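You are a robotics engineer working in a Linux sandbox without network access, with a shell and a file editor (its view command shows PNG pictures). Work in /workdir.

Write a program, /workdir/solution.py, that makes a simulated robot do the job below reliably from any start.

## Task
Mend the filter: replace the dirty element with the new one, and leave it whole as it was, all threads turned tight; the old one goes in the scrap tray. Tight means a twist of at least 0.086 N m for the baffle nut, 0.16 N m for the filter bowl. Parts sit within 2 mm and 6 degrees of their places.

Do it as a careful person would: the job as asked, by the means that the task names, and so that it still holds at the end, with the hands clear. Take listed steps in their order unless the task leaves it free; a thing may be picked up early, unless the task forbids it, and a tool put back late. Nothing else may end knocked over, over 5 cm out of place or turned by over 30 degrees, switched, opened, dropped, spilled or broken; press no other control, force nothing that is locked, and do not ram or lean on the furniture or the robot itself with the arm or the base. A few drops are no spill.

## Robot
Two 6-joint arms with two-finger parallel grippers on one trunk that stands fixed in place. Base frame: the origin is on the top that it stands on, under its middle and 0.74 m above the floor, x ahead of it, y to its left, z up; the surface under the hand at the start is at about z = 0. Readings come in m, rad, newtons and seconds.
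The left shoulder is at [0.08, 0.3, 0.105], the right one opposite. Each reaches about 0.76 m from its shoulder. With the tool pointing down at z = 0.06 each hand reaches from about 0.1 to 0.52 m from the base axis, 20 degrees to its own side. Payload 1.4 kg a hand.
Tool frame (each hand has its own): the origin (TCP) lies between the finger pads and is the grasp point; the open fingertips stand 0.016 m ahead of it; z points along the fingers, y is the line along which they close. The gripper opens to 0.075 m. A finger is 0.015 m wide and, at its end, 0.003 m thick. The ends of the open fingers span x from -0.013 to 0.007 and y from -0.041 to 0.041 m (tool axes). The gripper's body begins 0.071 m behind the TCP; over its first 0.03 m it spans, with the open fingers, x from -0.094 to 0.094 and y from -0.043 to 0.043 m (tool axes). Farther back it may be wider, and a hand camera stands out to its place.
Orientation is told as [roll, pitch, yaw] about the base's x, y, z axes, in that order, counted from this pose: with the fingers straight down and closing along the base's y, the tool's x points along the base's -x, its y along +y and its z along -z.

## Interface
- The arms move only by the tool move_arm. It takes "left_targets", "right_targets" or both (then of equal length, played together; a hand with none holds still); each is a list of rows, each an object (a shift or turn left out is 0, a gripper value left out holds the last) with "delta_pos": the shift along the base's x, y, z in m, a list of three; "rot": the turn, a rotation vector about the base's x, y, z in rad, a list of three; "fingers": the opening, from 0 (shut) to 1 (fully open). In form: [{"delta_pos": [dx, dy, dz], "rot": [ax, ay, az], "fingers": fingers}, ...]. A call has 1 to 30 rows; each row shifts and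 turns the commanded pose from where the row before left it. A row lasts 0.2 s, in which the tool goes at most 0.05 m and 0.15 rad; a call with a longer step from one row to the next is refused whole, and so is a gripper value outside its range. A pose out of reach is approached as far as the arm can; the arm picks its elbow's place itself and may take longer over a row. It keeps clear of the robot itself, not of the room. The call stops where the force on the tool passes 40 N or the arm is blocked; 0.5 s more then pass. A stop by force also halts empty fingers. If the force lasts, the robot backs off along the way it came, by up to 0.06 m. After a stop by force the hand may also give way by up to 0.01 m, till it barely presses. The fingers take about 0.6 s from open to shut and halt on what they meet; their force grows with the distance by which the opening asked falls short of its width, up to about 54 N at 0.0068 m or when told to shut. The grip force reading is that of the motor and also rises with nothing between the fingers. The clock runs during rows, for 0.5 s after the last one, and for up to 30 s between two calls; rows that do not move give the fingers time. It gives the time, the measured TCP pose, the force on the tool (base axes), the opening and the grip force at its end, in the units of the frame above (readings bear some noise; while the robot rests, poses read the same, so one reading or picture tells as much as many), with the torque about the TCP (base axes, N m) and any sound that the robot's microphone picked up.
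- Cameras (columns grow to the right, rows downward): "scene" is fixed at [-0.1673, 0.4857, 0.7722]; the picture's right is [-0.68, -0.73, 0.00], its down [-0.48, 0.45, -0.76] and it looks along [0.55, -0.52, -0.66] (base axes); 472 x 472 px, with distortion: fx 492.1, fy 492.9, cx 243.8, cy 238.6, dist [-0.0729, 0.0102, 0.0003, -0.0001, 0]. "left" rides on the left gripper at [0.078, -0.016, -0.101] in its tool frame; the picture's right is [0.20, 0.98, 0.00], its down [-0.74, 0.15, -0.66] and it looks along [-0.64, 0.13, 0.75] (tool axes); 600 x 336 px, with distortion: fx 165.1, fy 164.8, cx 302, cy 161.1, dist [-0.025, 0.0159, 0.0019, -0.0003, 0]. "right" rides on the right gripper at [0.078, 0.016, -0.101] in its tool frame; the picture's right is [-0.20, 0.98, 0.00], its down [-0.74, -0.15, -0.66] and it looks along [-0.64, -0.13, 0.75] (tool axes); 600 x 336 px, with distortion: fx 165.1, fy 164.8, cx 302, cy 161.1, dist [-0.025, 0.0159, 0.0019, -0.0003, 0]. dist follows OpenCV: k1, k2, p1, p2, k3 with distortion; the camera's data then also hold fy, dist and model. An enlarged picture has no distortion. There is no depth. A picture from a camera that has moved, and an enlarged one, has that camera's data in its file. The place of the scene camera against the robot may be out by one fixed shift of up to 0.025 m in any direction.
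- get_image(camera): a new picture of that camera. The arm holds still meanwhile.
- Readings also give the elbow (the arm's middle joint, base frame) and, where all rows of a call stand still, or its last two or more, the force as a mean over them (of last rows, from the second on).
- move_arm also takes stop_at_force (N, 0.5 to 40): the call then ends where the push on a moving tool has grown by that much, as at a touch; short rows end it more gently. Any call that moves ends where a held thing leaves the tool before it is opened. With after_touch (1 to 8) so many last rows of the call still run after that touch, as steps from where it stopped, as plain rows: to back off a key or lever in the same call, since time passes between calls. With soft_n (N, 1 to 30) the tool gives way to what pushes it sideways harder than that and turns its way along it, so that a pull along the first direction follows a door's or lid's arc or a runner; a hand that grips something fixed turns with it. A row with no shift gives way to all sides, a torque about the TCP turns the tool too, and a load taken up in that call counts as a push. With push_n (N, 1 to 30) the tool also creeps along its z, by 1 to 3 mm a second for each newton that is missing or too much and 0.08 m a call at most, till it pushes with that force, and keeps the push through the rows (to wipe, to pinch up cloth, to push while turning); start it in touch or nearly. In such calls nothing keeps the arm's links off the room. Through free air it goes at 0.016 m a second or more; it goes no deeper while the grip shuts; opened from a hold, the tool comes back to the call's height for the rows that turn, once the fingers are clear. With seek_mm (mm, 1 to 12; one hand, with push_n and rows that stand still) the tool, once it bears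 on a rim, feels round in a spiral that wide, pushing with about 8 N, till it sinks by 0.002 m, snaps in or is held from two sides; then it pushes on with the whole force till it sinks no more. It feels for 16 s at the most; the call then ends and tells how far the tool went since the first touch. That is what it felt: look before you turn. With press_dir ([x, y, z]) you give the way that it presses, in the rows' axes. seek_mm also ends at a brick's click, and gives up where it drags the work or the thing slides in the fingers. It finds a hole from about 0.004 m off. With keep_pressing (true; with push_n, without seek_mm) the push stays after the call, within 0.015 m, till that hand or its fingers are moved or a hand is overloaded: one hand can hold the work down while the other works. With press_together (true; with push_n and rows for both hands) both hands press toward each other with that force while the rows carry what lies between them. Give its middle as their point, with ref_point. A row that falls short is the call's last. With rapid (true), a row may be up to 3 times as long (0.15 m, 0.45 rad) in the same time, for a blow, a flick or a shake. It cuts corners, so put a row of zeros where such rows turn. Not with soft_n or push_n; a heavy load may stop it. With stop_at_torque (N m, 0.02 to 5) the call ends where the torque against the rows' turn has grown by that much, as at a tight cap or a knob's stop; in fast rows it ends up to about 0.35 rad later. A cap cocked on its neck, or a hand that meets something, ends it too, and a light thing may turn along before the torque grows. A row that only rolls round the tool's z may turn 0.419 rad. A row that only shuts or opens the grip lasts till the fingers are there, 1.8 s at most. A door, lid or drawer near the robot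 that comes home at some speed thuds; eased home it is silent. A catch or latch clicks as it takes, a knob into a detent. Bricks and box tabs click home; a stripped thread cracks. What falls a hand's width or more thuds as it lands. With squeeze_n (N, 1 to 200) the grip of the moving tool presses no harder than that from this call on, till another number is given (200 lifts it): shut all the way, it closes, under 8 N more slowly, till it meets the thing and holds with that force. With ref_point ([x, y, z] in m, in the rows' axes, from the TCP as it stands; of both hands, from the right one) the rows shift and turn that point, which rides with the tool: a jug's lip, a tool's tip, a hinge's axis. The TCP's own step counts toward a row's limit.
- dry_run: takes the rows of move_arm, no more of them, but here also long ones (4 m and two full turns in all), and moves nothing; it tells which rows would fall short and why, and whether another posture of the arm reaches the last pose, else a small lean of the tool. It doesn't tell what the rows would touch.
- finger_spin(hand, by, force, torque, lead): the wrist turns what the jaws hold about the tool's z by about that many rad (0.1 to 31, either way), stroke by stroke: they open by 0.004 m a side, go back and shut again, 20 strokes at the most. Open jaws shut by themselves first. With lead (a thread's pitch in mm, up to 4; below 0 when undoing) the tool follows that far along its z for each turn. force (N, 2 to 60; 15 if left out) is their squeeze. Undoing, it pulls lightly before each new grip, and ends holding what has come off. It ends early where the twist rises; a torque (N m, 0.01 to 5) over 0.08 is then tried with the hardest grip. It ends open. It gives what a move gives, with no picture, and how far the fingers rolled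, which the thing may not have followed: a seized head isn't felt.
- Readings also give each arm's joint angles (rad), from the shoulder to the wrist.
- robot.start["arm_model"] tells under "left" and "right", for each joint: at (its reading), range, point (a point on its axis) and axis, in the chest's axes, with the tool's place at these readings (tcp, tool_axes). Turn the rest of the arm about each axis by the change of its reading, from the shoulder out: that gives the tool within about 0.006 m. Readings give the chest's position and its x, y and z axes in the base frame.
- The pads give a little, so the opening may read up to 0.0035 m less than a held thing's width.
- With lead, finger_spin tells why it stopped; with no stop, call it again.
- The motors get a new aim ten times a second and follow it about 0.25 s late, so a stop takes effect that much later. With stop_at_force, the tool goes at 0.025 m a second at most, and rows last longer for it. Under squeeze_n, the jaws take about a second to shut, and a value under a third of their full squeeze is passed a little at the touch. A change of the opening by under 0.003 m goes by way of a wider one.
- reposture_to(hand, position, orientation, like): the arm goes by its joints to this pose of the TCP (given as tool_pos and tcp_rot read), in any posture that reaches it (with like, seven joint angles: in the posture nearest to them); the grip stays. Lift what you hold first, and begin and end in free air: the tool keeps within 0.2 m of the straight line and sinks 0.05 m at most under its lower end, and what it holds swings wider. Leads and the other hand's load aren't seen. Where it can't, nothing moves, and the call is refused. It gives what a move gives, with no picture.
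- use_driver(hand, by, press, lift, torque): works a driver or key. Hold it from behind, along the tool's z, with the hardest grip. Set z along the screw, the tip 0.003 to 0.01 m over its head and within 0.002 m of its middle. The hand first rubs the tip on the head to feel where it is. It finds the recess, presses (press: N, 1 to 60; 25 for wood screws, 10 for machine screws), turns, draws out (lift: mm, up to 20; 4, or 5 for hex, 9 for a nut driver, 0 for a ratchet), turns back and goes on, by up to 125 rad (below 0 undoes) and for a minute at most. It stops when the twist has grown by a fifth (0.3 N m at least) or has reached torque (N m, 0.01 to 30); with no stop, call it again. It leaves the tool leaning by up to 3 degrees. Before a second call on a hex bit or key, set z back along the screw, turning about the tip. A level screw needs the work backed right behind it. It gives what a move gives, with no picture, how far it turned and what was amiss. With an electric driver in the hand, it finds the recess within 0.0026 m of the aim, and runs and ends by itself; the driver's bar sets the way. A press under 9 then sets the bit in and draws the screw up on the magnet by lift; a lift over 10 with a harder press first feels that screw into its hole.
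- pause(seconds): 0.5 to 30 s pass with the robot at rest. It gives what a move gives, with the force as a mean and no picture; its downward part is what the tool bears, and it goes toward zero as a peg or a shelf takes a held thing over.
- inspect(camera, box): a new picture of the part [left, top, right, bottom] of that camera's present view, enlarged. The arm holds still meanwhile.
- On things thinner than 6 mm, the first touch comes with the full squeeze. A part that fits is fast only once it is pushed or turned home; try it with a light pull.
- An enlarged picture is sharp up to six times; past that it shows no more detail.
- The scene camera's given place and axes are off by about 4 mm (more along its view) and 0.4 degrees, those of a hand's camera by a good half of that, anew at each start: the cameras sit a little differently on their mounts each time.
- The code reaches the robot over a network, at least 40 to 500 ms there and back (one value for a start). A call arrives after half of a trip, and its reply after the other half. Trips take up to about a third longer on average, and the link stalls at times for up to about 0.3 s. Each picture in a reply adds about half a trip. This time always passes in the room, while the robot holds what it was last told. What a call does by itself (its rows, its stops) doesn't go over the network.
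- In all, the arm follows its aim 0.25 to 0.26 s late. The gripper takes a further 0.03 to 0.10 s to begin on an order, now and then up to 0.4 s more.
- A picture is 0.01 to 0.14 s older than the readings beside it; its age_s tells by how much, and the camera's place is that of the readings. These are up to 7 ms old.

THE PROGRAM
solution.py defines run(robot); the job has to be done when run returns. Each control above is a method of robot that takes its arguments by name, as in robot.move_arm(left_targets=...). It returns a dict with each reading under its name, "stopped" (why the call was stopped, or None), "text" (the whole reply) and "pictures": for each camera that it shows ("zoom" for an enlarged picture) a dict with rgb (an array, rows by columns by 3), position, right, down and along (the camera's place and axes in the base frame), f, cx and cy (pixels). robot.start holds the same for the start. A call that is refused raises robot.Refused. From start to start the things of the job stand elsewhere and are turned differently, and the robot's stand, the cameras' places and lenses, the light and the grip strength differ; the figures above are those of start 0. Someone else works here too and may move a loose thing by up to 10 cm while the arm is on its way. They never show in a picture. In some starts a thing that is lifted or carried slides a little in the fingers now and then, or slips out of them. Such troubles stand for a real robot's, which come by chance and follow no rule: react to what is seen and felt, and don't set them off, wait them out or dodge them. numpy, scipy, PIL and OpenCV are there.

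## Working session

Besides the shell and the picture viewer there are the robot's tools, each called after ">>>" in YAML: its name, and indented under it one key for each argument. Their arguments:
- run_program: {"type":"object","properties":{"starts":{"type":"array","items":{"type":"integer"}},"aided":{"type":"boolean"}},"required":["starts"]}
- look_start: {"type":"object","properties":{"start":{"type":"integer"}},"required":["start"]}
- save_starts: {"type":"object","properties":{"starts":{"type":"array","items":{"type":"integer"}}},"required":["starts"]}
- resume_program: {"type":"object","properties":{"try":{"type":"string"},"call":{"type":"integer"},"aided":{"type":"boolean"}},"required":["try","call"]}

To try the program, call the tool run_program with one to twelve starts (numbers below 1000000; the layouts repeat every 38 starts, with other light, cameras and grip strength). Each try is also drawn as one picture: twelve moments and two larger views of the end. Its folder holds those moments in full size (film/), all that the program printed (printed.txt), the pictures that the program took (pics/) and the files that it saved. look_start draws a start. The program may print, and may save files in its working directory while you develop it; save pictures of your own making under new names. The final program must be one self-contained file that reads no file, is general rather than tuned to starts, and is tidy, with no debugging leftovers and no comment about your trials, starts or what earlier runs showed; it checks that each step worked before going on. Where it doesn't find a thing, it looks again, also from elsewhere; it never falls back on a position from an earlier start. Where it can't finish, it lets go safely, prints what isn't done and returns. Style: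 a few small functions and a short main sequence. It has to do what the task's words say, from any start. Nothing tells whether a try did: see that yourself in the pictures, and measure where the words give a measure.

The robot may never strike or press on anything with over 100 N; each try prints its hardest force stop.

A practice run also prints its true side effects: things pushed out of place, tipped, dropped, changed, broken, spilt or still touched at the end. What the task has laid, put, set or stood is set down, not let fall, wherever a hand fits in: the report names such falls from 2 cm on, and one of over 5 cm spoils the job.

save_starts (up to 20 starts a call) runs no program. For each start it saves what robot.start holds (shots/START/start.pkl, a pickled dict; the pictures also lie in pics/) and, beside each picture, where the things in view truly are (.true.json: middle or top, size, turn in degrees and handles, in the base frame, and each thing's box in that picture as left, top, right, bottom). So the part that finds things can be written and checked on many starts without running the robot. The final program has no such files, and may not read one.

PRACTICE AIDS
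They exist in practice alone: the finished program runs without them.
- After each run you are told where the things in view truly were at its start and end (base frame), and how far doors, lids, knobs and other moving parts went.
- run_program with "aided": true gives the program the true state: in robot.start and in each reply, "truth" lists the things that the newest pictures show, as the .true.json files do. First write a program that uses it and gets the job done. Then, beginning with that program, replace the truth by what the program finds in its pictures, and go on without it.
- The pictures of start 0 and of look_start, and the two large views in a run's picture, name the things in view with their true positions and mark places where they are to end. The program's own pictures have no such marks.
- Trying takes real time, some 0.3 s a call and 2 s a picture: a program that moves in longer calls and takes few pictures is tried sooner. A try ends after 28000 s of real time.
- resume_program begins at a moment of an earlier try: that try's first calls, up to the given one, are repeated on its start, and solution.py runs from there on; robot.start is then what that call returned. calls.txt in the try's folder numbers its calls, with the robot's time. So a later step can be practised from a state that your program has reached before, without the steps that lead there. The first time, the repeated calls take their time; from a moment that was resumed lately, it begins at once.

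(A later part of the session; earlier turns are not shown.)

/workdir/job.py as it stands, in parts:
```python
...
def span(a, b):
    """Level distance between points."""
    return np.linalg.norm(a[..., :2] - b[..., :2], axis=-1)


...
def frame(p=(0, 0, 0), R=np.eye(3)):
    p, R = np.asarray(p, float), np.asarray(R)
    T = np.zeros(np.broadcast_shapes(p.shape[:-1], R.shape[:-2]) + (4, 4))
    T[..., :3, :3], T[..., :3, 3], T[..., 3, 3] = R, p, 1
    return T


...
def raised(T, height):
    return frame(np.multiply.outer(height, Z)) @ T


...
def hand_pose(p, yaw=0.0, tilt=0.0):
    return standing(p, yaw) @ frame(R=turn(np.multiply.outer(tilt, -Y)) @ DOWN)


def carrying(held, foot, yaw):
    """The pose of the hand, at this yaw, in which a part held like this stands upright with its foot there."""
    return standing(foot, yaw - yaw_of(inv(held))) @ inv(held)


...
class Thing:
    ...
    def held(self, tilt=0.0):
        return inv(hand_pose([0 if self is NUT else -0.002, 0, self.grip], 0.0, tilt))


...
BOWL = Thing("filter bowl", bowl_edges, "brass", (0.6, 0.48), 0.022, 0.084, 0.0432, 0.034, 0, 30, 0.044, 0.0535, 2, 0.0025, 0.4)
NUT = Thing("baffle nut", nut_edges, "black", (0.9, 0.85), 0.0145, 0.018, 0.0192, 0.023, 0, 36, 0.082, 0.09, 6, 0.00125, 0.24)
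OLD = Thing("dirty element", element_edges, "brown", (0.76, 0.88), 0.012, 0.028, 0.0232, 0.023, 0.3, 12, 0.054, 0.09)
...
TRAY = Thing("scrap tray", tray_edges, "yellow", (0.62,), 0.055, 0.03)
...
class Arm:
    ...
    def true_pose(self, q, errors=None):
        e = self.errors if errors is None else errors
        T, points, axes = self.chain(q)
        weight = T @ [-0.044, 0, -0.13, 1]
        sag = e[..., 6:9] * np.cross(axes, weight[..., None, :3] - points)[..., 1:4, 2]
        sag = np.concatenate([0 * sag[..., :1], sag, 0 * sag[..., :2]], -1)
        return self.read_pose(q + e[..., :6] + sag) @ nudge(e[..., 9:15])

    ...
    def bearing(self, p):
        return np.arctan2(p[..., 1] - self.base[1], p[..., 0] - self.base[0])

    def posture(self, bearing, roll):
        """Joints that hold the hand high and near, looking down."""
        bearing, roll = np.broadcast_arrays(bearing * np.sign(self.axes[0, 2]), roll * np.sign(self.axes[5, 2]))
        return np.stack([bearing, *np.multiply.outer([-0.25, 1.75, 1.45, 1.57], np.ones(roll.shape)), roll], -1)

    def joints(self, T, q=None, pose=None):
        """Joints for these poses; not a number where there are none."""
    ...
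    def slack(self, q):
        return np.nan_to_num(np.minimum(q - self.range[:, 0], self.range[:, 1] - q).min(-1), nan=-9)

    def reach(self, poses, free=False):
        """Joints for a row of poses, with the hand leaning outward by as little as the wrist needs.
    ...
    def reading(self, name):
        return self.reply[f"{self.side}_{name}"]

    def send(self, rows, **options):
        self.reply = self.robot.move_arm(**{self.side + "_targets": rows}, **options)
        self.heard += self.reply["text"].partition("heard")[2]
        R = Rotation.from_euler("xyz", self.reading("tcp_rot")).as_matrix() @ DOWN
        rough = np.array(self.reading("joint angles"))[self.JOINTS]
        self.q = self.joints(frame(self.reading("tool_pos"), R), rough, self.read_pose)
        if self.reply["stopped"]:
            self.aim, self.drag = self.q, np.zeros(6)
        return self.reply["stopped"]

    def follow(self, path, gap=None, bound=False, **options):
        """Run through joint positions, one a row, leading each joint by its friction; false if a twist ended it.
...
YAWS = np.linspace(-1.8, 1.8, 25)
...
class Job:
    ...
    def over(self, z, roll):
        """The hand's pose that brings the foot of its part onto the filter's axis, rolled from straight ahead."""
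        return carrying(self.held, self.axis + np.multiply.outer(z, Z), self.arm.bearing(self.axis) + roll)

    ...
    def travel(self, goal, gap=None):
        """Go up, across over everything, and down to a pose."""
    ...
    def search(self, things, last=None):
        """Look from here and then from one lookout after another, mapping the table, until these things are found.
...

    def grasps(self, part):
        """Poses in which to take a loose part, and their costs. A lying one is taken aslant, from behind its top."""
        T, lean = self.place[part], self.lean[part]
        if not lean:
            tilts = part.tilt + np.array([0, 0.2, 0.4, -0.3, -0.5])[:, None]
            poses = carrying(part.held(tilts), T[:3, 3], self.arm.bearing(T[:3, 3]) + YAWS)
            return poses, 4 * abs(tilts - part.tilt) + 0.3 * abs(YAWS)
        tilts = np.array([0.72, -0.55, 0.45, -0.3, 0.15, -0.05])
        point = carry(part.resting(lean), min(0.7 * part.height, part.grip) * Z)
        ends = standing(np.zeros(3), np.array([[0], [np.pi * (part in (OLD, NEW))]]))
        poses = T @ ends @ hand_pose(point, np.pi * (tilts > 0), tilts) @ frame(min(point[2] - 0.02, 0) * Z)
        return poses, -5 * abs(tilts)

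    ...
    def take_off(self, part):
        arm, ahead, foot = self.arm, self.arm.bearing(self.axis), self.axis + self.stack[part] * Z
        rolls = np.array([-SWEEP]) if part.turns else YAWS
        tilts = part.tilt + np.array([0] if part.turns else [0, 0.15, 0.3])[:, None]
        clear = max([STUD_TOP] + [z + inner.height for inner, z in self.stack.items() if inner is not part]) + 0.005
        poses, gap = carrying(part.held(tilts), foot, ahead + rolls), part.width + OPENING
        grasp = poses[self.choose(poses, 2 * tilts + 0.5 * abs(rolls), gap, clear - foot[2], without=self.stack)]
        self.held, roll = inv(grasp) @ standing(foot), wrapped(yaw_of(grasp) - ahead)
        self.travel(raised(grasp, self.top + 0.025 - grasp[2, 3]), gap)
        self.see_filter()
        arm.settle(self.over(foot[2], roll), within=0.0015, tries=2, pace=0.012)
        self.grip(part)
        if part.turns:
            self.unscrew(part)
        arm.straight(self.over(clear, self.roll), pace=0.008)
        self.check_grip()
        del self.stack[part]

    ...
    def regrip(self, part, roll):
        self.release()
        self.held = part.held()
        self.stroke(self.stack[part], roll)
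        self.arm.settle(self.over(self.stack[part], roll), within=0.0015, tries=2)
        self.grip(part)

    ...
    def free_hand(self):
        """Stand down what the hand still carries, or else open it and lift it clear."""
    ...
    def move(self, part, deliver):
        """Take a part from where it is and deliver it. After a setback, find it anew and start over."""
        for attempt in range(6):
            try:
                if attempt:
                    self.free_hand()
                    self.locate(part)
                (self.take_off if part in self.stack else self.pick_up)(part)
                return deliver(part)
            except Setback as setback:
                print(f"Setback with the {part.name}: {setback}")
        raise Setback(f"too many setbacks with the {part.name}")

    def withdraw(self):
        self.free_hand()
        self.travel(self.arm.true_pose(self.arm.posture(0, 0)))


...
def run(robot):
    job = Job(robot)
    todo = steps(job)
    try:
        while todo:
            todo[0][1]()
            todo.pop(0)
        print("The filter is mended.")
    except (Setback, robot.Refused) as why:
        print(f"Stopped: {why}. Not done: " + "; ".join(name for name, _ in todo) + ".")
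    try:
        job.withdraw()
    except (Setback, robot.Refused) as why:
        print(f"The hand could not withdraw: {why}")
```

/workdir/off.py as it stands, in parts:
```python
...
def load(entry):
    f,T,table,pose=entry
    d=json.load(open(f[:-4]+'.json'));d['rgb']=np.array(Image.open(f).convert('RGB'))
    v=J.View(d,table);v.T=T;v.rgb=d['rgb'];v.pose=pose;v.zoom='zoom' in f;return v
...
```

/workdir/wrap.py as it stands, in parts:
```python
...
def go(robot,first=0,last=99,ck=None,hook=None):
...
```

```bash
cd /workdir; sed -n 112,200p runs/030_start44/log.txt | cut -c1-260
```

```text
[234 382] === STEP 6 screw the baffle nut tight
[236 385] travel  tcp [281.2, 180.2, 53.9] roll 0.11 lean 1 gap 0.0461 F [1.8, -3.3, 2.0] Mz 0.06 
[237 385]   fit measure 0.99 d [3.0, 0.3, 0.9] [0.0, -0.1, 0.0]
[237 385] measure baffle nut True  est [284.1, 178.9, 8.9] lean 0.0 true ([0.271, 0.18, 0.009], 179.0, 0, 237)
[240 391] grip baffle nut  tcp [283.8, 178.8, 22.5] roll 0.12 lean 0 gap 0.0191 F [-0.2, -1.5, 2.2] Mz -0.03 foot-axis [-95.3, 106.0, -0.5] 
[240 391] pick_up baffle nut  tcp [283.8, 178.8, 22.5] roll 0.12 lean 0 gap 0.0191 F [-0.2, -1.5, 2.2] Mz -0.03 foot-axis [-95.3, 106.0, -0.5] 
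[242 396] travel  tcp [379.9, 72.1, 122.3] roll 1.90 lean 0 gap 0.0191 F [3.6, -2.7, 2.2] Mz -0.1 foot-axis [1.0, -0.5, 99.3] 
[243 396]   fit see_load 0.81 d [-0.3, -0.5, 0.6] [0.0, 0.4, -0.0]
[243 396] see_load   est [379.7, 71.8, 108.9] lean 0.0 true ([0.37, 0.074, 0.11], -79.0, 1, 243) held [0.5, 0.1, 22.4] [-0.4, -0.0]
[244 396]   fit calibrate 0.68 d [-2.0, 0.2, -0.9] [0.1, -0.2, 0.0]
[249 406] stroke True tcp [378.9, 71.8, 112.1] roll -1.89 lean 1 gap 0.0191 F [2.3, -3.0, 4.0] Mz 0.06 foot-axis [0.2, -0.6, 89.8] 
[251 408] comes_off False tcp [378.4, 70.6, 112.4] roll -1.87 lean 2 gap 0.0191 F [2.0, -1.2, 3.5] Mz -0.03 foot-axis [-0.7, -1.4, 90.1] 
[251 408] enters baffle nut True tcp [378.4, 70.6, 112.4] roll -1.87 lean 2 gap 0.0191 F [2.0, -1.2, 3.5] Mz -0.03 foot-axis [-0.7, -1.4, 90.1] 
[253 414] stroke True tcp [381.9, 73.8, 111.5] roll 1.88 lean 1 gap 0.0452 F [3.5, -2.5, 1.8] Mz -0.03 
[255 416] grip baffle nut  tcp [378.5, 72.7, 111.6] roll 1.91 lean 0 gap 0.0188 F [4.1, -1.2, 1.5] Mz -0.03 foot-axis [-0.0, 0.0, 88.7] 
[256 422] stroke True tcp [378.4, 71.1, 111.6] roll -1.88 lean 1 gap 0.0191 F [2.9, -3.4, 2.6] Mz 0.08 foot-axis [-1.1, -0.9, 88.8] 
[258 428] stroke True tcp [378.9, 70.4, 111.4] roll 1.90 lean 1 gap 0.0449 F [3.3, -1.4, 0.7] Mz -0.04 
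[261 432] grip baffle nut  tcp [379.5, 73.3, 112.8] roll 1.90 lean 0 gap 0.0188 F [-2.1, 1.0, -0.4] Mz 0.03 foot-axis [-0.0, 0.0, 88.0] 
[262 438] stroke True tcp [378.7, 71.6, 112.8] roll -1.89 lean 0 gap 0.0188 F [6.7, -5.9, 4.0] Mz 0.07 foot-axis [0.7, -0.9, 87.9] 
[264 443] stroke True tcp [379.6, 72.2, 109.9] roll 1.90 lean 0 gap 0.0447 F [3.9, -1.6, 1.0] Mz -0.07 
[265 445] SETBACK in grip the baffle nut is not in the fingers as it should be tcp [379.0, 72.8, 108.8] roll 1.90 lean 0 gap 0.0275 F [0.8, -0.4, 0.1] Mz -0.02 foot-axis [-0.0, 0.1, 85.8]
[268 448] free_hand  tcp [382.6, 71.2, 148.6] roll 1.91 lean 3 gap 0.0455 F [-3.8, 0.3, -4.7] Mz -0.01 
[269 452] travel  tcp [378.6, 72.1, 171.3] roll -0.00 lean 17 gap 0.0455 F [-6.1, 5.5, -4.9] Mz 0.07 
[270 452]   fit calibrate 0.64 d [0.6, -0.2, 0.4] [0.0, 0.3, -0.2]
[271 452]   fit height_on_filter 0.97 d [0.0, 0.0, -2.3] [0.0, 0.1, 0.0]
[271 452] height_on_filter baffle nut   est None lean 0.0 true ([0.368, 0.075, 0.096], -7.0, 0, 271) z 0.08671775131716289
[273 458] travel  tcp [378.3, 72.2, 129.0] roll -1.90 lean 0 gap 0.0455 F [3.9, -1.9, 2.9] Mz 0.07 
[274 458]   fit calibrate 0.58 d [-0.0, -0.7, 2.0] [0.1, 0.3, 0.1]
[276 462] SETBACK in grip the baffle nut is not in the fingers as it should be tcp [378.8, 72.8, 107.3] roll -1.90 lean 0 gap 0.0275 F [1.5, -2.0, 1.4] Mz 0.05 foot-axis [-0.1, 0.1, 84.3]
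[279 465] free_hand  tcp [381.8, 70.2, 149.2] roll -1.91 lean 3 gap 0.0455 F [-0.5, 1.9, -3.5] Mz 0.0 
[280 469] travel  tcp [379.2, 73.3, 171.5] roll 0.00 lean 17 gap 0.0455 F [-2.7, 1.8, -1.1] Mz -0.07 
[281 469]   fit calibrate 0.65 d [0.1, 1.4, -1.4] [0.1, 0.1, 0.2]
[282 469]   fit height_on_filter 0.97 d [0.3, 0.2, -2.8] [0.1, 0.0, 0.0]
[282 469] height_on_filter baffle nut   est None lean 0.0 true ([0.368, 0.075, 0.096], -7.0, 0, 282) z 0.08623993195126224
[284 475] travel  tcp [379.8, 73.3, 128.9] roll -1.90 lean 1 gap 0.0455 F [1.3, -1.8, 1.1] Mz 0.06 
[285 475]   fit calibrate 0.54 d [-0.6, -1.0, 1.6] [0.1, 0.2, -0.1]
[287 479] grip baffle nut  tcp [377.7, 71.3, 107.8] roll -1.90 lean 0 gap 0.0188 F [0.0, 1.0, 1.7] Mz 0.01 foot-axis [0.0, 0.0, 86.2] 
[289 481] comes_off False tcp [377.7, 70.9, 107.8] roll -1.90 lean 1 gap 0.0188 F [3.5, -3.1, 5.5] Mz -0.02 foot-axis [-0.2, -0.3, 86.2] 
[290 485] stroke True tcp [380.1, 74.3, 108.7] roll 1.89 lean 1 gap 0.0188 F [4.9, -2.9, 2.3] Mz -0.06 foot-axis [1.4, -0.3, 87.0] 
[292 487] comes_off False tcp [380.1, 74.1, 108.3] roll 1.89 lean 1 gap 0.0188 F [5.1, -2.6, 5.5] Mz 0.02 foot-axis [1.2, -0.3, 86.7] 
[294 492] stroke True tcp [378.8, 72.7, 108.9] roll -1.89 lean 1 gap 0.0447 F [6.4, -5.3, 1.9] Mz 0.02 
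[295 494] grip baffle nut  tcp [379.2, 72.9, 109.1] roll -1.90 lean 1 gap 0.0188 F [2.5, -3.9, 0.8] Mz -0.01 foot-axis [0.0, -0.0, 87.0] 
[296 498] stroke True tcp [379.1, 72.2, 109.5] roll 1.89 lean 0 gap 0.0191 F [4.3, -0.6, 1.4] Mz -0.05 foot-axis [0.7, -0.1, 87.4] 
[298 500] comes_off False tcp [378.8, 72.1, 109.1] roll 1.88 lean 0 gap 0.0188 F [1.5, 0.4, 3.9] Mz 0.03 foot-axis [0.2, -0.1, 87.0] 
[300 506] stroke True tcp [378.7, 73.1, 110.8] roll -1.89 lean 1 gap 0.0449 F [3.2, -2.7, 0.4] Mz 0.01 
[301 508] grip baffle nut  tcp [379.1, 72.8, 111.1] roll -1.90 lean 0 gap 0.0188 F [2.1, -1.9, 0.2] Mz 0.02 foot-axis [0.0, 0.0, 87.8] 
[302 512] stroke True tcp [379.5, 72.8, 111.6] roll 1.89 lean 0 gap 0.0191 F [4.8, -1.5, 1.8] Mz -0.02 foot-axis [1.1, 0.3, 88.3] 
[303 513] comes_off True tcp [379.8, 73.5, 120.6] roll 1.89 lean 0 gap 0.0191 F [-5.2, 1.6, -3.0] Mz 0.06 foot-axis [1.3, 1.0, 97.3] 
[304 514] take_off baffle nut  tcp [377.5, 73.3, 117.7] roll 1.89 lean 0 gap 0.0191 F [6.4, -3.7, 2.6] Mz 0.05 foot-axis [-1.0, 0.8, 94.4] 
[306 516] travel  tcp [378.9, 72.1, 126.1] roll 1.90 lean 1 gap 0.0191 F [-3.3, 2.8, -0.6] Mz 0.01 foot-axis [0.6, -0.6, 102.8] 
[307 516]   fit see_load 0.81 d [-0.1, 0.4, 3.1] [-0.0, 0.1, -0.0]
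[307 516] see_load   est [379.0, 72.7, 110.9] lean 0.0 true ([0.368, 0.075, 0.112], -75.0, 1, 307) held [-0.8, 0.2, 24.2] [0.2, -0.3]
[308 516]   fit calibrate 0.72 d [-0.3, -0.8, -0.5] [0.1, -0.2, -0.1]
[312 524] stroke True tcp [379.6, 72.8, 111.8] roll -1.89 lean 1 gap 0.0191 F [5.6, -5.7, 3.8] Mz 0.06 foot-axis [0.5, -0.2, 87.6] 
[314 527] comes_off False tcp [379.6, 72.7, 111.3] roll -1.88 lean 2 gap 0.0191 F [4.9, -3.5, 5.6] Mz -0.01 foot-axis [0.2, -0.0, 87.1] 
[314 527] enters baffle nut True tcp [379.6, 72.7, 111.3] roll -1.88 lean 2 gap 0.0191 F [4.9, -3.5, 5.6] Mz -0.01 foot-axis [0.2, -0.0, 87.1] 
[316 533] stroke True tcp [379.4, 73.5, 111.2] roll 1.89 lean 1 gap 0.0452 F [3.9, -1.9, 0.7] Mz -0.07 
[317 535] grip baffle nut  tcp [379.6, 72.9, 110.9] roll 1.90 lean 1 gap 0.0188 F [4.2, -2.4, 1.2] Mz -0.02 foot-axis [0.0, -0.0, 88.7] 
[318 540] stroke True tcp [378.9, 72.6, 111.0] roll -1.88 lean 1 gap 0.0188 F [6.0, -4.0, 2.8] Mz 0.08 foot-axis [0.9, -0.4, 88.8] 
[320 546] stroke True tcp [378.9, 71.6, 111.4] roll 1.90 lean 0 gap 0.0449 F [4.3, -1.6, 0.8] Mz -0.07 
[321 549] grip baffle nut  tcp [378.8, 71.4, 111.6] roll 1.90 lean 0 gap 0.0188 F [2.1, -1.2, 0.0] Mz -0.02 foot-axis [-0.0, -0.0, 88.0] 
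[322 555] stroke True tcp [380.8, 74.1, 111.4] roll -1.89 lean 1 gap 0.0188 F [3.2, -3.6, 2.3] Mz 0.06 foot-axis [1.3, 0.2, 87.8] 
[324 561] stroke True tcp [378.3, 72.9, 109.9] roll 1.90 lean 0 gap 0.0449 F [0.9, -1.2, -0.7] Mz -0.04 
[325 563] grip baffle nut  tcp [379.0, 72.0, 109.8] roll 1.91 lean 0 gap 0.0188 F [2.2, -1.2, -0.3] Mz -0.03 foot-axis [0.0, -0.0, 87.2] 
[326 569] stroke True tcp [380.4, 73.5, 110.0] roll -1.89 lean 1 gap 0.0188 F [2.2, -3.8, 0.8] Mz 0.1 foot-axis [1.4, -0.0, 87.4] 
[328 574] stroke True tcp [378.3, 72.6, 109.2] roll 1.90 lean 0 gap 0.0447 F [3.2, -2.2, 1.5] Mz -0.06 
[329 577] grip baffle nut  tcp [379.5, 73.2, 108.9] roll 1.91 lean 0 gap 0.0191 F [4.4, -2.0, 0.3] Mz -0.03 foot-axis [-0.0, 0.0, 86.5] 
[330 582] stroke True tcp [379.8, 73.2, 109.3] roll -1.90 lean 0 gap 0.0191 F [5.7, -4.8, 1.8] Mz 0.1 foot-axis [1.8, 0.2, 86.9] 
[332 588] stroke True tcp [379.6, 72.0, 109.2] roll 1.90 lean 0 gap 0.0449 F [2.7, -1.6, 1.4] Mz -0.06 
[333 590] grip baffle nut  tcp [379.2, 71.8, 109.3] roll 1.90 lean 0 gap 0.0191 F [4.9, -3.5, 0.8] Mz -0.03 foot-axis [0.0, -0.0, 85.7] 
[334 594] stroke True tcp [380.4, 73.9, 109.3] roll -1.90 lean 0 gap 0.0191 F [3.9, -3.5, 2.9] Mz 0.07 foot-axis [1.3, -0.0, 85.8] 
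[336 600] stroke True tcp [377.9, 73.0, 108.5] roll 1.90 lean 0 gap 0.0449 F [4.7, -2.0, 1.7] Mz -0.04 
[337 602] grip baffle nut  tcp [379.1, 72.4, 108.7] roll 1.90 lean 0 gap 0.0188 F [2.0, -2.1, 0.6] Mz -0.04 foot-axis [0.0, 0.0, 85.0] 
[338 608] stroke True tcp [379.9, 73.1, 108.3] roll -1.89 lean 0 gap 0.0188 F [3.3, -3.4, 2.8] Mz 0.03 foot-axis [1.1, -0.4, 84.5] 
[340 614] stroke True tcp [379.6, 72.6, 106.5] roll 1.90 lean 0 gap 0.0449 F [3.8, -1.6, 1.4] Mz -0.07 
[341 616] grip baffle nut  tcp [379.5, 73.0, 106.8] roll 1.91 lean 0 gap 0.0188 F [2.1, -2.2, 0.6] Mz -0.01 foot-axis [-0.0, -0.0, 84.2] 
[342 622] stroke True tcp [379.7, 73.5, 106.6] roll -1.90 lean 0 gap 0.0188 F [2.9, -3.0, 0.8] Mz 0.07 foot-axis [1.5, 0.4, 84.0] 
[344 628] stroke True tcp [378.6, 73.9, 107.1] roll 1.90 lean 0 gap 0.0449 F [4.3, -2.5, -0.3] Mz -0.1 
[345 629] grip baffle nut  tcp [378.9, 73.1, 106.7] roll 1.90 lean 0 gap 0.0191 F [3.3, -0.9, 0.1] Mz -0.09 foot-axis [0.0, 0.0, 83.5] 
[346 635] stroke True tcp [379.3, 72.9, 106.3] roll -1.90 lean 1 gap 0.0188 F [3.7, -3.9, 2.1] Mz 0.08 foot-axis [0.8, 0.3, 83.0] 
[348 640] stroke True tcp [378.9, 71.7, 105.2] roll 1.90 lean 0 gap 0.0449 F [2.9, -0.7, 1.0] Mz -0.05 
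[349 642] grip baffle nut  tcp [378.8, 71.8, 105.7] roll 1.90 lean 0 gap 0.0191 F [2.0, -1.7, 1.1] Mz -0.03 foot-axis [-0.0, 0.0, 82.7] 
[350 648]   STOP stopped in row 14 (left hand): the torque grew by the amount asked; the commanded pose is now the measured one
[350 648] stroke False tcp [379.4, 74.1, 105.6] roll -1.64 lean 0 gap 0.0188 F [-3.2, 3.9, 0.2] Mz -0.15 foot-axis [0.2, 0.2, 82.6] 
[352 650] tighten baffle nut True tcp [379.5, 73.5, 105.9] roll -1.72 lean 0 gap 0.0188 F [6.5, -6.3, 3.5] Mz 0.37 foot-axis [0.4, -0.4, 82.9] 
[355 654] let_go  tcp [382.0, 72.4, 137.9] roll -1.71 lean 2 gap 0.0447 F [6.7, -4.8, 3.5] Mz -0.05 
[356 654]   fit calibrate 0.72 d [0.4, 0.3, -0.6] [0.1, -0.0, -0.2]
[357 654]   fit height_on_filter 0.78 d [0.0, -0.2, -0.7] [0.0, -0.1, 0.0]
[357 654] height_on_filter baffle nut   est None lean 0.0 true ([0.368, 0.075, 0.091], -60.0, 0, 357) z 0.0812503529651303
```

```bash
cd /workdir; grep -h "SETBACK in grip" runs/0[12]*/log.txt runs/03*/log.txt | cut -c1-200 | head -30; echo; grep -c "grip baffle nut" runs/029*/log.txt; python - <<'E'
import re,glob,numpy as np
for f in sorted(glob.glob('runs/029*/log.txt')):
    L=open(f).read().split('\n')
    z=[];st=None
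    for l in L:
        m=re.search(r'STEP (\d)',l)
        if m: st=int(m[1])
        m=re.search(r'grip baffle nut  tcp \[[-\d.]+, [-\d.]+, ([-\d.]+)\].*gap ([\d.]+).*foot-axis \[[-\d.]+, [-\d.]+, ([-\d.]+)\]',l)
        if m and float(m[3])>50: z.append((float(m[1])-float(m[3])))
    print(f,np.round(z,1).tolist())
E
```

```text
[265 445] SETBACK in grip the baffle nut is not in the fingers as it should be tcp [379.0, 72.8, 108.8] roll 1.90 lean 0 gap 0.0275 F [0.8, -0.4, 0.1] Mz -0.02 foot-axis [-0.0, 0.1, 85.8]
[276 462] SETBACK in grip the baffle nut is not in the fingers as it should be tcp [378.8, 72.8, 107.3] roll -1.90 lean 0 gap 0.0275 F [1.5, -2.0, 1.4] Mz 0.05 foot-axis [-0.1, 0.1, 84.3]

runs/029_start38/log.txt:20
runs/029_start40/log.txt:20
runs/029_start42/log.txt:20
runs/029_start44/log.txt:21
runs/029_start45/log.txt:20
runs/029_start46/log.txt:22
runs/029_start47/log.txt:20
runs/029_start48/log.txt:20
runs/029_start50/log.txt:20
runs/029_start53/log.txt:20
runs/029_start58/log.txt:20
runs/029_start63/log.txt:20
runs/029_start38/log.txt [22.9, 23.1, 23.6, 23.7, 23.5, 22.9, 23.5, 23.8, 22.8, 23.2, 20.7, 20.3, 23.4, 24.3, 22.4, 23.6, 22.9, 23.0, 21.7]
runs/029_start40/log.txt [25.4, 22.0, 22.6, 22.6, 21.9, 23.1, 23.3, 22.7, 23.1, 22.5, 23.1, 24.1, 23.9, 23.4, 23.1, 22.8, 23.1, 23.0, 22.6]
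runs/029_start42/log.txt [20.6, 22.2, 22.8, 22.2, 22.0, 22.0, 23.0, 22.6, 23.4, 22.0, 23.8, 23.1, 22.8, 24.1, 22.2, 23.4, 23.1, 22.2, 22.9]
runs/029_start44/log.txt [25.3, 24.4, 22.7, 22.2, 22.7, 23.5, 22.8, 24.1, 23.6, 23.2, 21.9, 26.0, 25.0, 23.4, 22.6, 22.9, 23.2, 23.1, 22.6, 23.7]
runs/029_start45/log.txt [22.1, 23.1, 23.2, 23.8, 23.9, 22.4, 23.3, 22.2, 23.3, 23.7, 23.0, 22.6, 22.9, 23.9, 22.6, 23.5, 23.5, 22.9, 23.8]
runs/029_start46/log.txt [23.1, 22.8, 23.6, 22.5, 21.6, 23.5, 22.6, 22.7, 23.7, 23.3, 21.2, 22.8, 23.7, 23.6, 22.8, 22.5, 23.8, 22.5, 23.9, 20.8, 20.2]
runs/029_start47/log.txt [23.8, 23.8, 23.1, 22.7, 23.0, 24.1, 22.7, 23.5, 23.5, 22.9, 23.0, 22.1, 23.0, 22.6, 22.9, 22.4, 22.5, 22.6, 23.1]
runs/029_start48/log.txt [20.7, 23.4, 22.4, 22.6, 22.2, 23.9, 23.3, 22.5, 23.1, 22.5, 26.4, 23.0, 22.8, 23.8, 22.8, 23.0, 23.3, 22.9, 23.5]
runs/029_start50/log.txt [22.9, 22.6, 21.8, 23.1, 22.8, 23.4, 23.0, 22.4, 23.8, 22.8, 24.0, 23.4, 22.4, 22.7, 23.0, 23.1, 23.1, 23.1, 22.3]
runs/029_start53/log.txt [19.8, 23.7, 22.1, 23.4, 22.9, 23.0, 22.0, 23.0, 23.0, 23.2, 24.7, 22.4, 23.0, 23.4, 22.7, 23.3, 23.2, 22.7, 22.5]
runs/029_start58/log.txt [22.1, 23.2, 23.0, 22.2, 23.2, 24.8, 22.0, 23.0, 21.6, 22.8, 22.8, 22.4, 21.6, 23.1, 22.1, 24.2, 22.6, 24.4, 21.6]
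runs/029_start63/log.txt [18.7, 23.8, 22.4, 24.1, 22.0, 24.5, 22.6, 23.5, 22.9, 25.0, 23.1, 22.6, 22.9, 22.6, 22.1, 23.3, 22.2, 22.9, 22.8]
```

```bash
cd /workdir; ls runs/030_start44/pics | tail -40 | tr '\n' ' '; ls runs/030_start44/ov | tr '\n' ' '; cat runs/030_start44/calls.txt | sed -n 255,290p | cut -c1-200
```

```text
313_zoom.json 313_zoom.png 314_zoom.json 314_zoom.png 317_zoom.json 317_zoom.png 325_zoom.json 325_zoom.png 326_zoom.json 326_zoom.png 329_zoom.json 329_zoom.png 353_zoom.json 353_zoom.png 354_zoom.json 354_zoom.png 406_zoom.json 406_zoom.png 407_zoom.json 407_zoom.png 410_zoom.json 410_zoom.png 417_zoom.json 417_zoom.png 418_zoom.json 418_zoom.png 448_zoom.json 448_zoom.png 449_zoom.json 449_zoom.png 452_zoom.json 452_zoom.png 458_zoom.json 458_zoom.png 459_zoom.json 459_zoom.png 469_zoom.json 469_zoom.png 470_zoom.json 470_zoom.png 053_calibrate.jpg 071_measure.jpg 074_calibrate.jpg 111_measure.jpg 114_calibrate.jpg 193_measure.jpg 196_calibrate.jpg 202_measure.jpg 214_measure.jpg 217_measure.jpg 223_see_load.jpg 224_calibrate.jpg 233_calibrate.jpg 234_height_on_filter.jpg 237_measure.jpg 243_see_load.jpg 244_calibrate.jpg 270_calibrate.jpg 271_height_on_filter.jpg 274_calibrate.jpg 281_calibrate.jpg 282_height_on_filter.jpg 285_calibrate.jpg 307_see_load.jpg 308_calibrate.jpg 356_calibrate.jpg 357_height_on_filter.jpg 360_measure.jpg 366_see_load.jpg 367_calibrate.jpg 396_calibrate.jpg 397_height_on_filter.jpg 400_measure.jpg 406_see_load.jpg 407_calibrate.jpg 416_calibrate.jpg 417_height_on_filter.jpg 255 416.3 s move_arm
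256 422.2 s move_arm
257 424.3 s move_arm
258 427.9 s move_arm
259 429.1 s move_arm
260 430.1 s move_arm
261 431.9 s move_arm
262 438.0 s move_arm
263 439.2 s move_arm
264 443.1 s move_arm
265 444.7 s move_arm
266 445.8 s move_arm
267 447.0 s move_arm
268 448.2 s move_arm
269 452.5 s move_arm
270 452.8 s inspect
271 453.4 s inspect
272 454.0 s dry_run
273 458.1 s move_arm
274 458.4 s inspect
275 459.9 s move_arm
276 461.5 s move_arm
277 462.6 s move_arm
278 463.8 s move_arm
279 465.1 s move_arm
280 469.3 s move_arm
281 469.7 s inspect
282 470.3 s inspect
283 470.9 s dry_run
284 475.1 s move_arm
285 475.5 s inspect
286 476.9 s move_arm
287 479.0 s move_arm
288 480.2 s move_arm
289 481.3 s move_arm
290 485.1 s move_arm
```

```bash
cd /workdir; cat ev.py; python ev.py 029 2>&1 | cut -c1-250 | head -80
```

```text
import sys,re,glob,numpy as np
for run in sorted(glob.glob(f'runs/{sys.argv[1]}_*'),key=lambda r:int(r.split('start')[1])):
    o=[];L=open(run+'/log.txt').read().split('\n');step=-1;tw=[];low={};last={};t0=0
    for i,l in enumerate(L):
        if '=== STEP' in l:
            step=l.split()[4]
            if step=='1': t0=l.split()[0][1:]
        at=f"s{step}@{l.split()[0][1:]}" if l.strip() else ''
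        m=re.search(r'fit (\w+) ([\d.]+) d (\[.*?\])',l)
        if m and step not in('0',-1) and m[1]!='measure':
            k,sc,d=m[1],float(m[2]),np.array(eval(m[3]));low[k[:3]]=min(low.get(k[:3],1),sc)
            if k=='calibrate' and (sc<.36 or abs(d).max()>5): o.append(f"{at} cal {sc} {d.round().astype(int).tolist()}")
        m=re.search(r'\] (?:grip|DROPPED) (bowl guard|filter bowl|baffle nut|dirty element|new element)',l)
        if m: last.pop(m[1],None)
        m=re.search(r'measure (.+?) (True|False)\s+est (.+?) lean (\S+) true \((\[.*?\]), (\S+), (\S+),',l)
        if m:
            p=np.array(eval(m[5]))
            if m[2]=='True' and np.linalg.norm(np.array(eval(m[3]))[:2]/1000-p[:2])>.03: o.append(f"{at} FALSE {m[1]}")
            if m[1] in last and np.linalg.norm(p-last[m[1]])>.004: o.append(f"{at} moved {m[1]} {np.linalg.norm(p-last[m[1]])*1000:.0f}")
            last[m[1]]=p
        m=re.search(r'see_load.*held (\[.*?\]) (\[.*?\])',l)
        if m:
            h=eval(m[1]);nom={'5':22,'6':23,'7':34,'8':42.5}.get(step,0)
            if abs(h[2]-nom)>4: o.append(f"{at} slid {h[2]-nom:.0f}")
        m=re.search(r'tighten .* True.* Mz (\S+)',l)
        if m: tw.append(float(m[1]))
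        if 'enters' in l and 'False' in l: o.append(f"{at} NOENTER")
        if 'SETBACK' in l: o.append(f"{at} SB"+l.split('SETBACK in')[1].split('tcp')[0][:70])
        if 'SHORT' in l: o.append(f"{at} SHORT")
        if 'HEARD' in l and 'pop' not in l and 'snap' not in l: o.append(f"{at}"+l.split('HEARD')[1])
    try: end=open(run+'/printed.txt').read().strip().split('\n')[-1][:60]
    except: end='?'
    print(run[9:],end,'sv',t0,'tw',tw,list(low.values()),'|',' | '.join(o[:int(sys.argv[2]) if len(sys.argv)>2 else 10]))
start38 DONE t 561 calls 363 sv 51 tw [0.25, 0.74] [0.46, 0.55, 0.63] | 
start40 DONE t 540 calls 370 sv 66 tw [0.3, 0.51] [0.47, 0.61, 0.63] | 
start42 DONE t 534 calls 354 sv 48 tw [0.33, 0.69] [0.48, 0.57, 0.64] | 
start44 DONE t 667 calls 376 sv 50 tw [0.33, 0.63] [0.47, 0.65, 0.55] | s3@165 SHORT | s3@180 SHORT | s3@180 SB comes_off a place is out of reach  | s3@183 SHORT
start45 DONE t 544 calls 367 sv 58 tw [0.29, 0.7] [0.44, 0.6, 0.7] | 
start46 DONE t 616 calls 399 sv 65 tw [0.25, 0.61] [0.43, 0.64, 0.69] | s8@376 moved bowl guard 81 | s8@378 moved bowl guard 18
start47 DONE t 553 calls 354 sv 47 tw [0.28, 0.58] [0.61, 0.56, 0.68] | s8@333 moved bowl guard 73
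start48 DONE t 681 calls 380 sv 63 tw [0.28, 0.63] [0.39, 0.6, 0.67] | s6@250 moved baffle nut 75
start50 DONE t 608 calls 401 sv 49 tw [0.3, 0.51] [0.43, 0.53, 0.64] | 
start53 DONE t 630 calls 343 sv 47 tw [0.29, 0.64] [0.57, 0.53, 0.61] | 
start58 DONE t 610 calls 359 sv 47 tw [0.32, 0.54] [0.46, 0.6, 0.64] | 
start63 DONE t 643 calls 371 sv 57 tw [0.37, 0.63] [0.45, 0.64, 0.65] | 
```

```bash
cd /tmp; cat > /workdir/t20.py <<'E'
import sys; sys.path.insert(0,'/workdir')
import wrap,pickle,numpy as np, job as J
j,_,_=pickle.load(open('/workdir/runs/029_start44/ck_4.pkl','rb'))
a=j.arm
print(a.base,a.range)
for tilt in (0,0.3,0.5,0.7):
    r=np.arange(0.1,0.75,0.01)
    P=a.base*[1,1,0]+r[:,None]*J.X+0.027*J.Z
    T=J.hand_pose(P,0*r,tilt+0*r)
    s=a.slack(a.joints(T));s2=a.slack(a.joints(J.raised(T,0.05)))
    print(tilt,r[s>0.03].min(),r[s>0.03].max(),r[s2>0.03].max())
E
python /workdir/t20.py
```

```text
[0.06  0.3   0.064] [[-2.583  3.019]
 [-1.536  2.059]
 [ 0.035  3.054]
 [-1.536  1.536]
 [ 0.035  3.107]
 [-2.059  2.059]]
0 0.1 0.44999999999999984 0.4199999999999998
0.3 0.1 0.5299999999999998 0.5099999999999998
0.5 0.1 0.5799999999999997 0.5599999999999997
0.7 0.1 0.6299999999999997 0.6199999999999998
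```

```bash
cd /workdir; for r in $(seq -w 010 030); do python ev.py $r 30 2>/dev/null | grep -o "^start[0-9]*\|s[0-9]@[0-9]* moved [a-z ]* [0-9]*" | tr '\n' ' ' | sed "s/^/$r: /"; echo; done | cut -c1-600
```

```text
019: start4 start6 start9 start12 start17 start20 start22 start25 start29 start33 start34 start37 
020: start4 start12 start17 start22 start29 start37 
021: start1 start3 start4 start5 start11 start12 start13 start14 start16 start17 start22 start29 
022: start14 
023: start11 start12 start14 s8@397 moved bowl guard 129 s8@402 moved bowl guard 194 s8@407 moved bowl guard 5 s8@412 moved bowl guard 6 s8@417 moved bowl guard 5 start18 start19 s2@129 moved filter bowl 79 start21 s5@262 moved new element 41 start23 start24 s7@395 moved filter bowl 97 start27 s5@377 moved new element 6 start28 start29 start32 

025: start12 
026: start28 
027: start12 
028: start24 
029: start38 start40 start42 start44 start45 start46 s8@376 moved bowl guard 81 s8@378 moved bowl guard 18 start47 s8@333 moved bowl guard 73 start48 s6@250 moved baffle nut 75 start50 start53 start58 start63 
030: start44 
```

```bash
cd /workdir; cp job.py job_v3.py; python - <<'E'
s=open('job.py').read()
def rep(a,b):
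    global s
    assert s.count(a)==1,(s.count(a),a)
    s=s.replace(a,b)
rep("0.0192, 0.023, 0, 36","0.0192, 0.024, 0, 36")
rep("""        self.q = self.joints(frame(self.reading("tool_pos"), R), rough, self.read_pose)
""","""        fine = self.joints(frame(self.reading("tool_pos"), R), rough, self.read_pose)
        self.q = np.where(np.isnan(fine), rough, fine)
""")
rep('''    def grasps(self, part):
''','''    def tilt_for(self, part):
        """The hand's tilt in taking a part; for the dirty element, as much as lets it reach the tray."""
        beyond = span(self.place[TRAY][:3, 3], self.arm.base) - 0.49 if part is OLD else 0
        return part.tilt + np.clip(4 * beyond, 0, 0.4)

    def grasps(self, part):
''')
rep("""            tilts = part.tilt + np.array([0, 0.2, 0.4, -0.3, -0.5])[:, None]
            poses = carrying(part.held(tilts), T[:3, 3], self.arm.bearing(T[:3, 3]) + YAWS)
            return poses, 4 * abs(tilts - part.tilt) + 0.3 * abs(YAWS)
""","""            more = np.array([0, 0.2, 0.4, -0.3, -0.5])[:, None]
            poses = carrying(part.held(self.tilt_for(part) + more), T[:3, 3], self.arm.bearing(T[:3, 3]) + YAWS)
            return poses, 4 * abs(more) + 0.3 * abs(YAWS)
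""")
rep("tilts = part.tilt + np.array([0] if","tilts = self.tilt_for(part) + np.array([0] if")
rep("""            except Setback as setback:
                print(f"Setback with""","""            except (Setback, self.arm.robot.Refused) as setback:
                print(f"Setback with""")
rep('''        self.free_hand()
        self.travel(self.arm.true_pose(self.arm.posture(0, 0)))
''','''        """Stand down whatever is still held, and lift the hand clear of the work."""
        for _ in range(4):
            try:
                self.free_hand()
                return self.travel(self.arm.true_pose(self.arm.posture(0, 0)))
            except Exception as trouble:
                print(f"Setback in withdrawing: {trouble}")
''')
rep('''    except (Setback, robot.Refused) as why:
        print(f"Stopped: {why}. Not done: " + "; ".join(name for name, _ in todo) + ".")
    try:
        job.withdraw()
    except (Setback, robot.Refused) as why:
        print(f"The hand could not withdraw: {why}")
''','''    except Exception as trouble:
        print(f"Stopped: {trouble}. Not done: " + "; ".join(name for name, _ in todo) + ".")
    job.withdraw()
''')
open('job.py','w').write(s)
E
cat > solution.py <<'E'
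import sys,os; sys.path.insert(0,'/workdir')
import wrap, numpy as np
J=wrap.J
def run(robot):
    def tighten(self,part):
        out=[]
        for k in range(2):
            for roll in np.arange(self.roll,-J.SWEEP-0.1,-0.06)[1:22]:
                self.arm.follow(self.arm.reach(self.over(self.stack[part],roll)[None]),bound=True)
                out.append(self.arm.reading("moment")[2])
            if k==0: self.regrip(part,0.5)
        print(part.name,out,repr(self.arm.heard[-200:]))
        return True
    J.Job.tighten=tighten
    wrap.go(robot,first=6,last=8,ck='/workdir/runs/029_start45/ck_6.pkl')
E
grep STEP runs/029_start45/log.txt
```

```text
[0 0] === STEP 0 find the filter, the new element and the scrap tray
[58 57] === STEP 1 take off the bowl guard
[80 80] === STEP 2 unscrew the filter bowl
[121 145] === STEP 3 unscrew the baffle nut
[202 280] === STEP 4 put the dirty element in the scrap tray
[223 303] === STEP 5 put on the new element
[243 322] === STEP 6 screw the baffle nut tight
[307 456] === STEP 7 screw the filter bowl tight
[344 518] === STEP 8 put on the bowl guard
```

>>> resume_program:
  try: "029_start45"
  call: 243
  aided: true

```text
start 45: the program ran to its end; ended at 578 s after 173 calls; force stops 0; side effects: none; picture: runs/031_start45/film.png
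truly, at the start (base frame, m): new element middle [0.226, 0.036, 0.014], turned 44.0 degrees; baffle nut middle [0.368, 0.075, 0.091], turned -90.0 degrees; filter bowl middle [0.368, 0.075, 0.086], turned -90.0 degrees; bowl guard middle [0.368, 0.075, 0.074], turned -90.0 degrees; dirty element middle [0.368, 0.075, 0.068], turned -90.0 degrees; scrap tray top [0.315, -0.114, 0.004], turned 90.0 degrees; green lens middle [0.328, 0.445, 0.029], turned 90.0 degrees; scrap tray middle [0.315, -0.114, 0.015], turned -90.0 degrees; buzzer middle [0.418, 0.51, 0.014], turned 90.0 degrees; air filter leaflet middle [0.532, 0.081, 0.133], turned -93.0 degrees; red lens middle [0.298, 0.53, 0.029], turned 90.0 degrees; signal tower leaflet middle [0.637, 0.635, 0.133], turned -90.0 degrees
truly, at the end (base frame, m): new element middle [0.368, 0.075, 0.068], turned 33.0 degrees; baffle nut middle [0.368, 0.075, 0.091], turned -64.0 degrees; filter bowl middle [0.368, 0.075, 0.086], turned 66.0 degrees; bowl guard middle [0.334, 0.206, 0.03], turned -73.0 degrees; dirty element middle [0.314, -0.112, 0.018], turned -52.0 degrees; scrap tray top [0.315, -0.114, 0.004], turned 90.0 degrees; air filter leaflet middle [0.532, 0.081, 0.133], turned -93.0 degrees; scrap tray middle [0.315, -0.114, 0.015], turned -90.0 degrees; green lens middle [0.328, 0.445, 0.029], turned 90.0 degrees
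baffle nut [0.14, 0.23, 0.21, 0.25, 0.27, 0.31, 0.32, 0.43, 0.41, 0.31, 0.23, 0.22, 0.28, 0.32, 0.29, 0.34, 0.31, 0.26, 0.38, 0.32, 0.28, 0.3, 0.36, 0.31, 0.2, 0.44, 0.35, 0.32, 0.24, 0.29, 0.34] ''
filter bowl [0.34, 0.35, 0.39, 0.52, 0.67, 0.72, 0.67, 0.78, 0.75, 0.58, 0.67, 0.7, 0.78, 0.72, 0.81, 0.81, 0.62, 0.65, 0.69, 0.75, 0.71, 0.59, 0.72, 0.67, 0.76, 0.79, 0.61, 0.68, 0.69, 0.77, 0.66, 0.79, 0.77, 0.52, 0.68, 0.74, 0.72, 0.72, 0.67, 0.64, 0.61, 0.73] ''
DONE t 577 calls 416
```

```bash
cd /workdir; cat drop_plans.py; cat > solution.py <<'E'
import sys; sys.path.insert(0,'/workdir')
import wrap
def run(robot): wrap.go(robot)
E
```

```text
import sys,os; sys.path.insert(0,'/workdir')
import wrap
PLANS={12:{},14:{8:(.25,.01)},11:{6:(.25,.01)},29:{7:(.25,.01)},18:{1:(.7,.015),5:(.25,.015)},19:{2:(.7,.01),6:(.3,.01)},21:{3:(.6,.01),7:(.2,.015)},23:{4:(.6,.015),8:(.2,.02)},
 24:{3:(.1,.0),5:(.3,.02)},27:{5:(.2,.02),6:(.2,.02),7:(.3,.0)},28:{2:(.1,0.),4:(.1,.0)},32:{5:(1.,.0),6:(1.,.0)}}
def run(robot):
    print(os.getcwd())
    s=int(os.getcwd().split('start')[-1]) if 'start' in os.getcwd() else None
    if s is None: raise SystemExit
    wrap.go(robot,hook=wrap.dropper(dict(PLANS[s])))
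```

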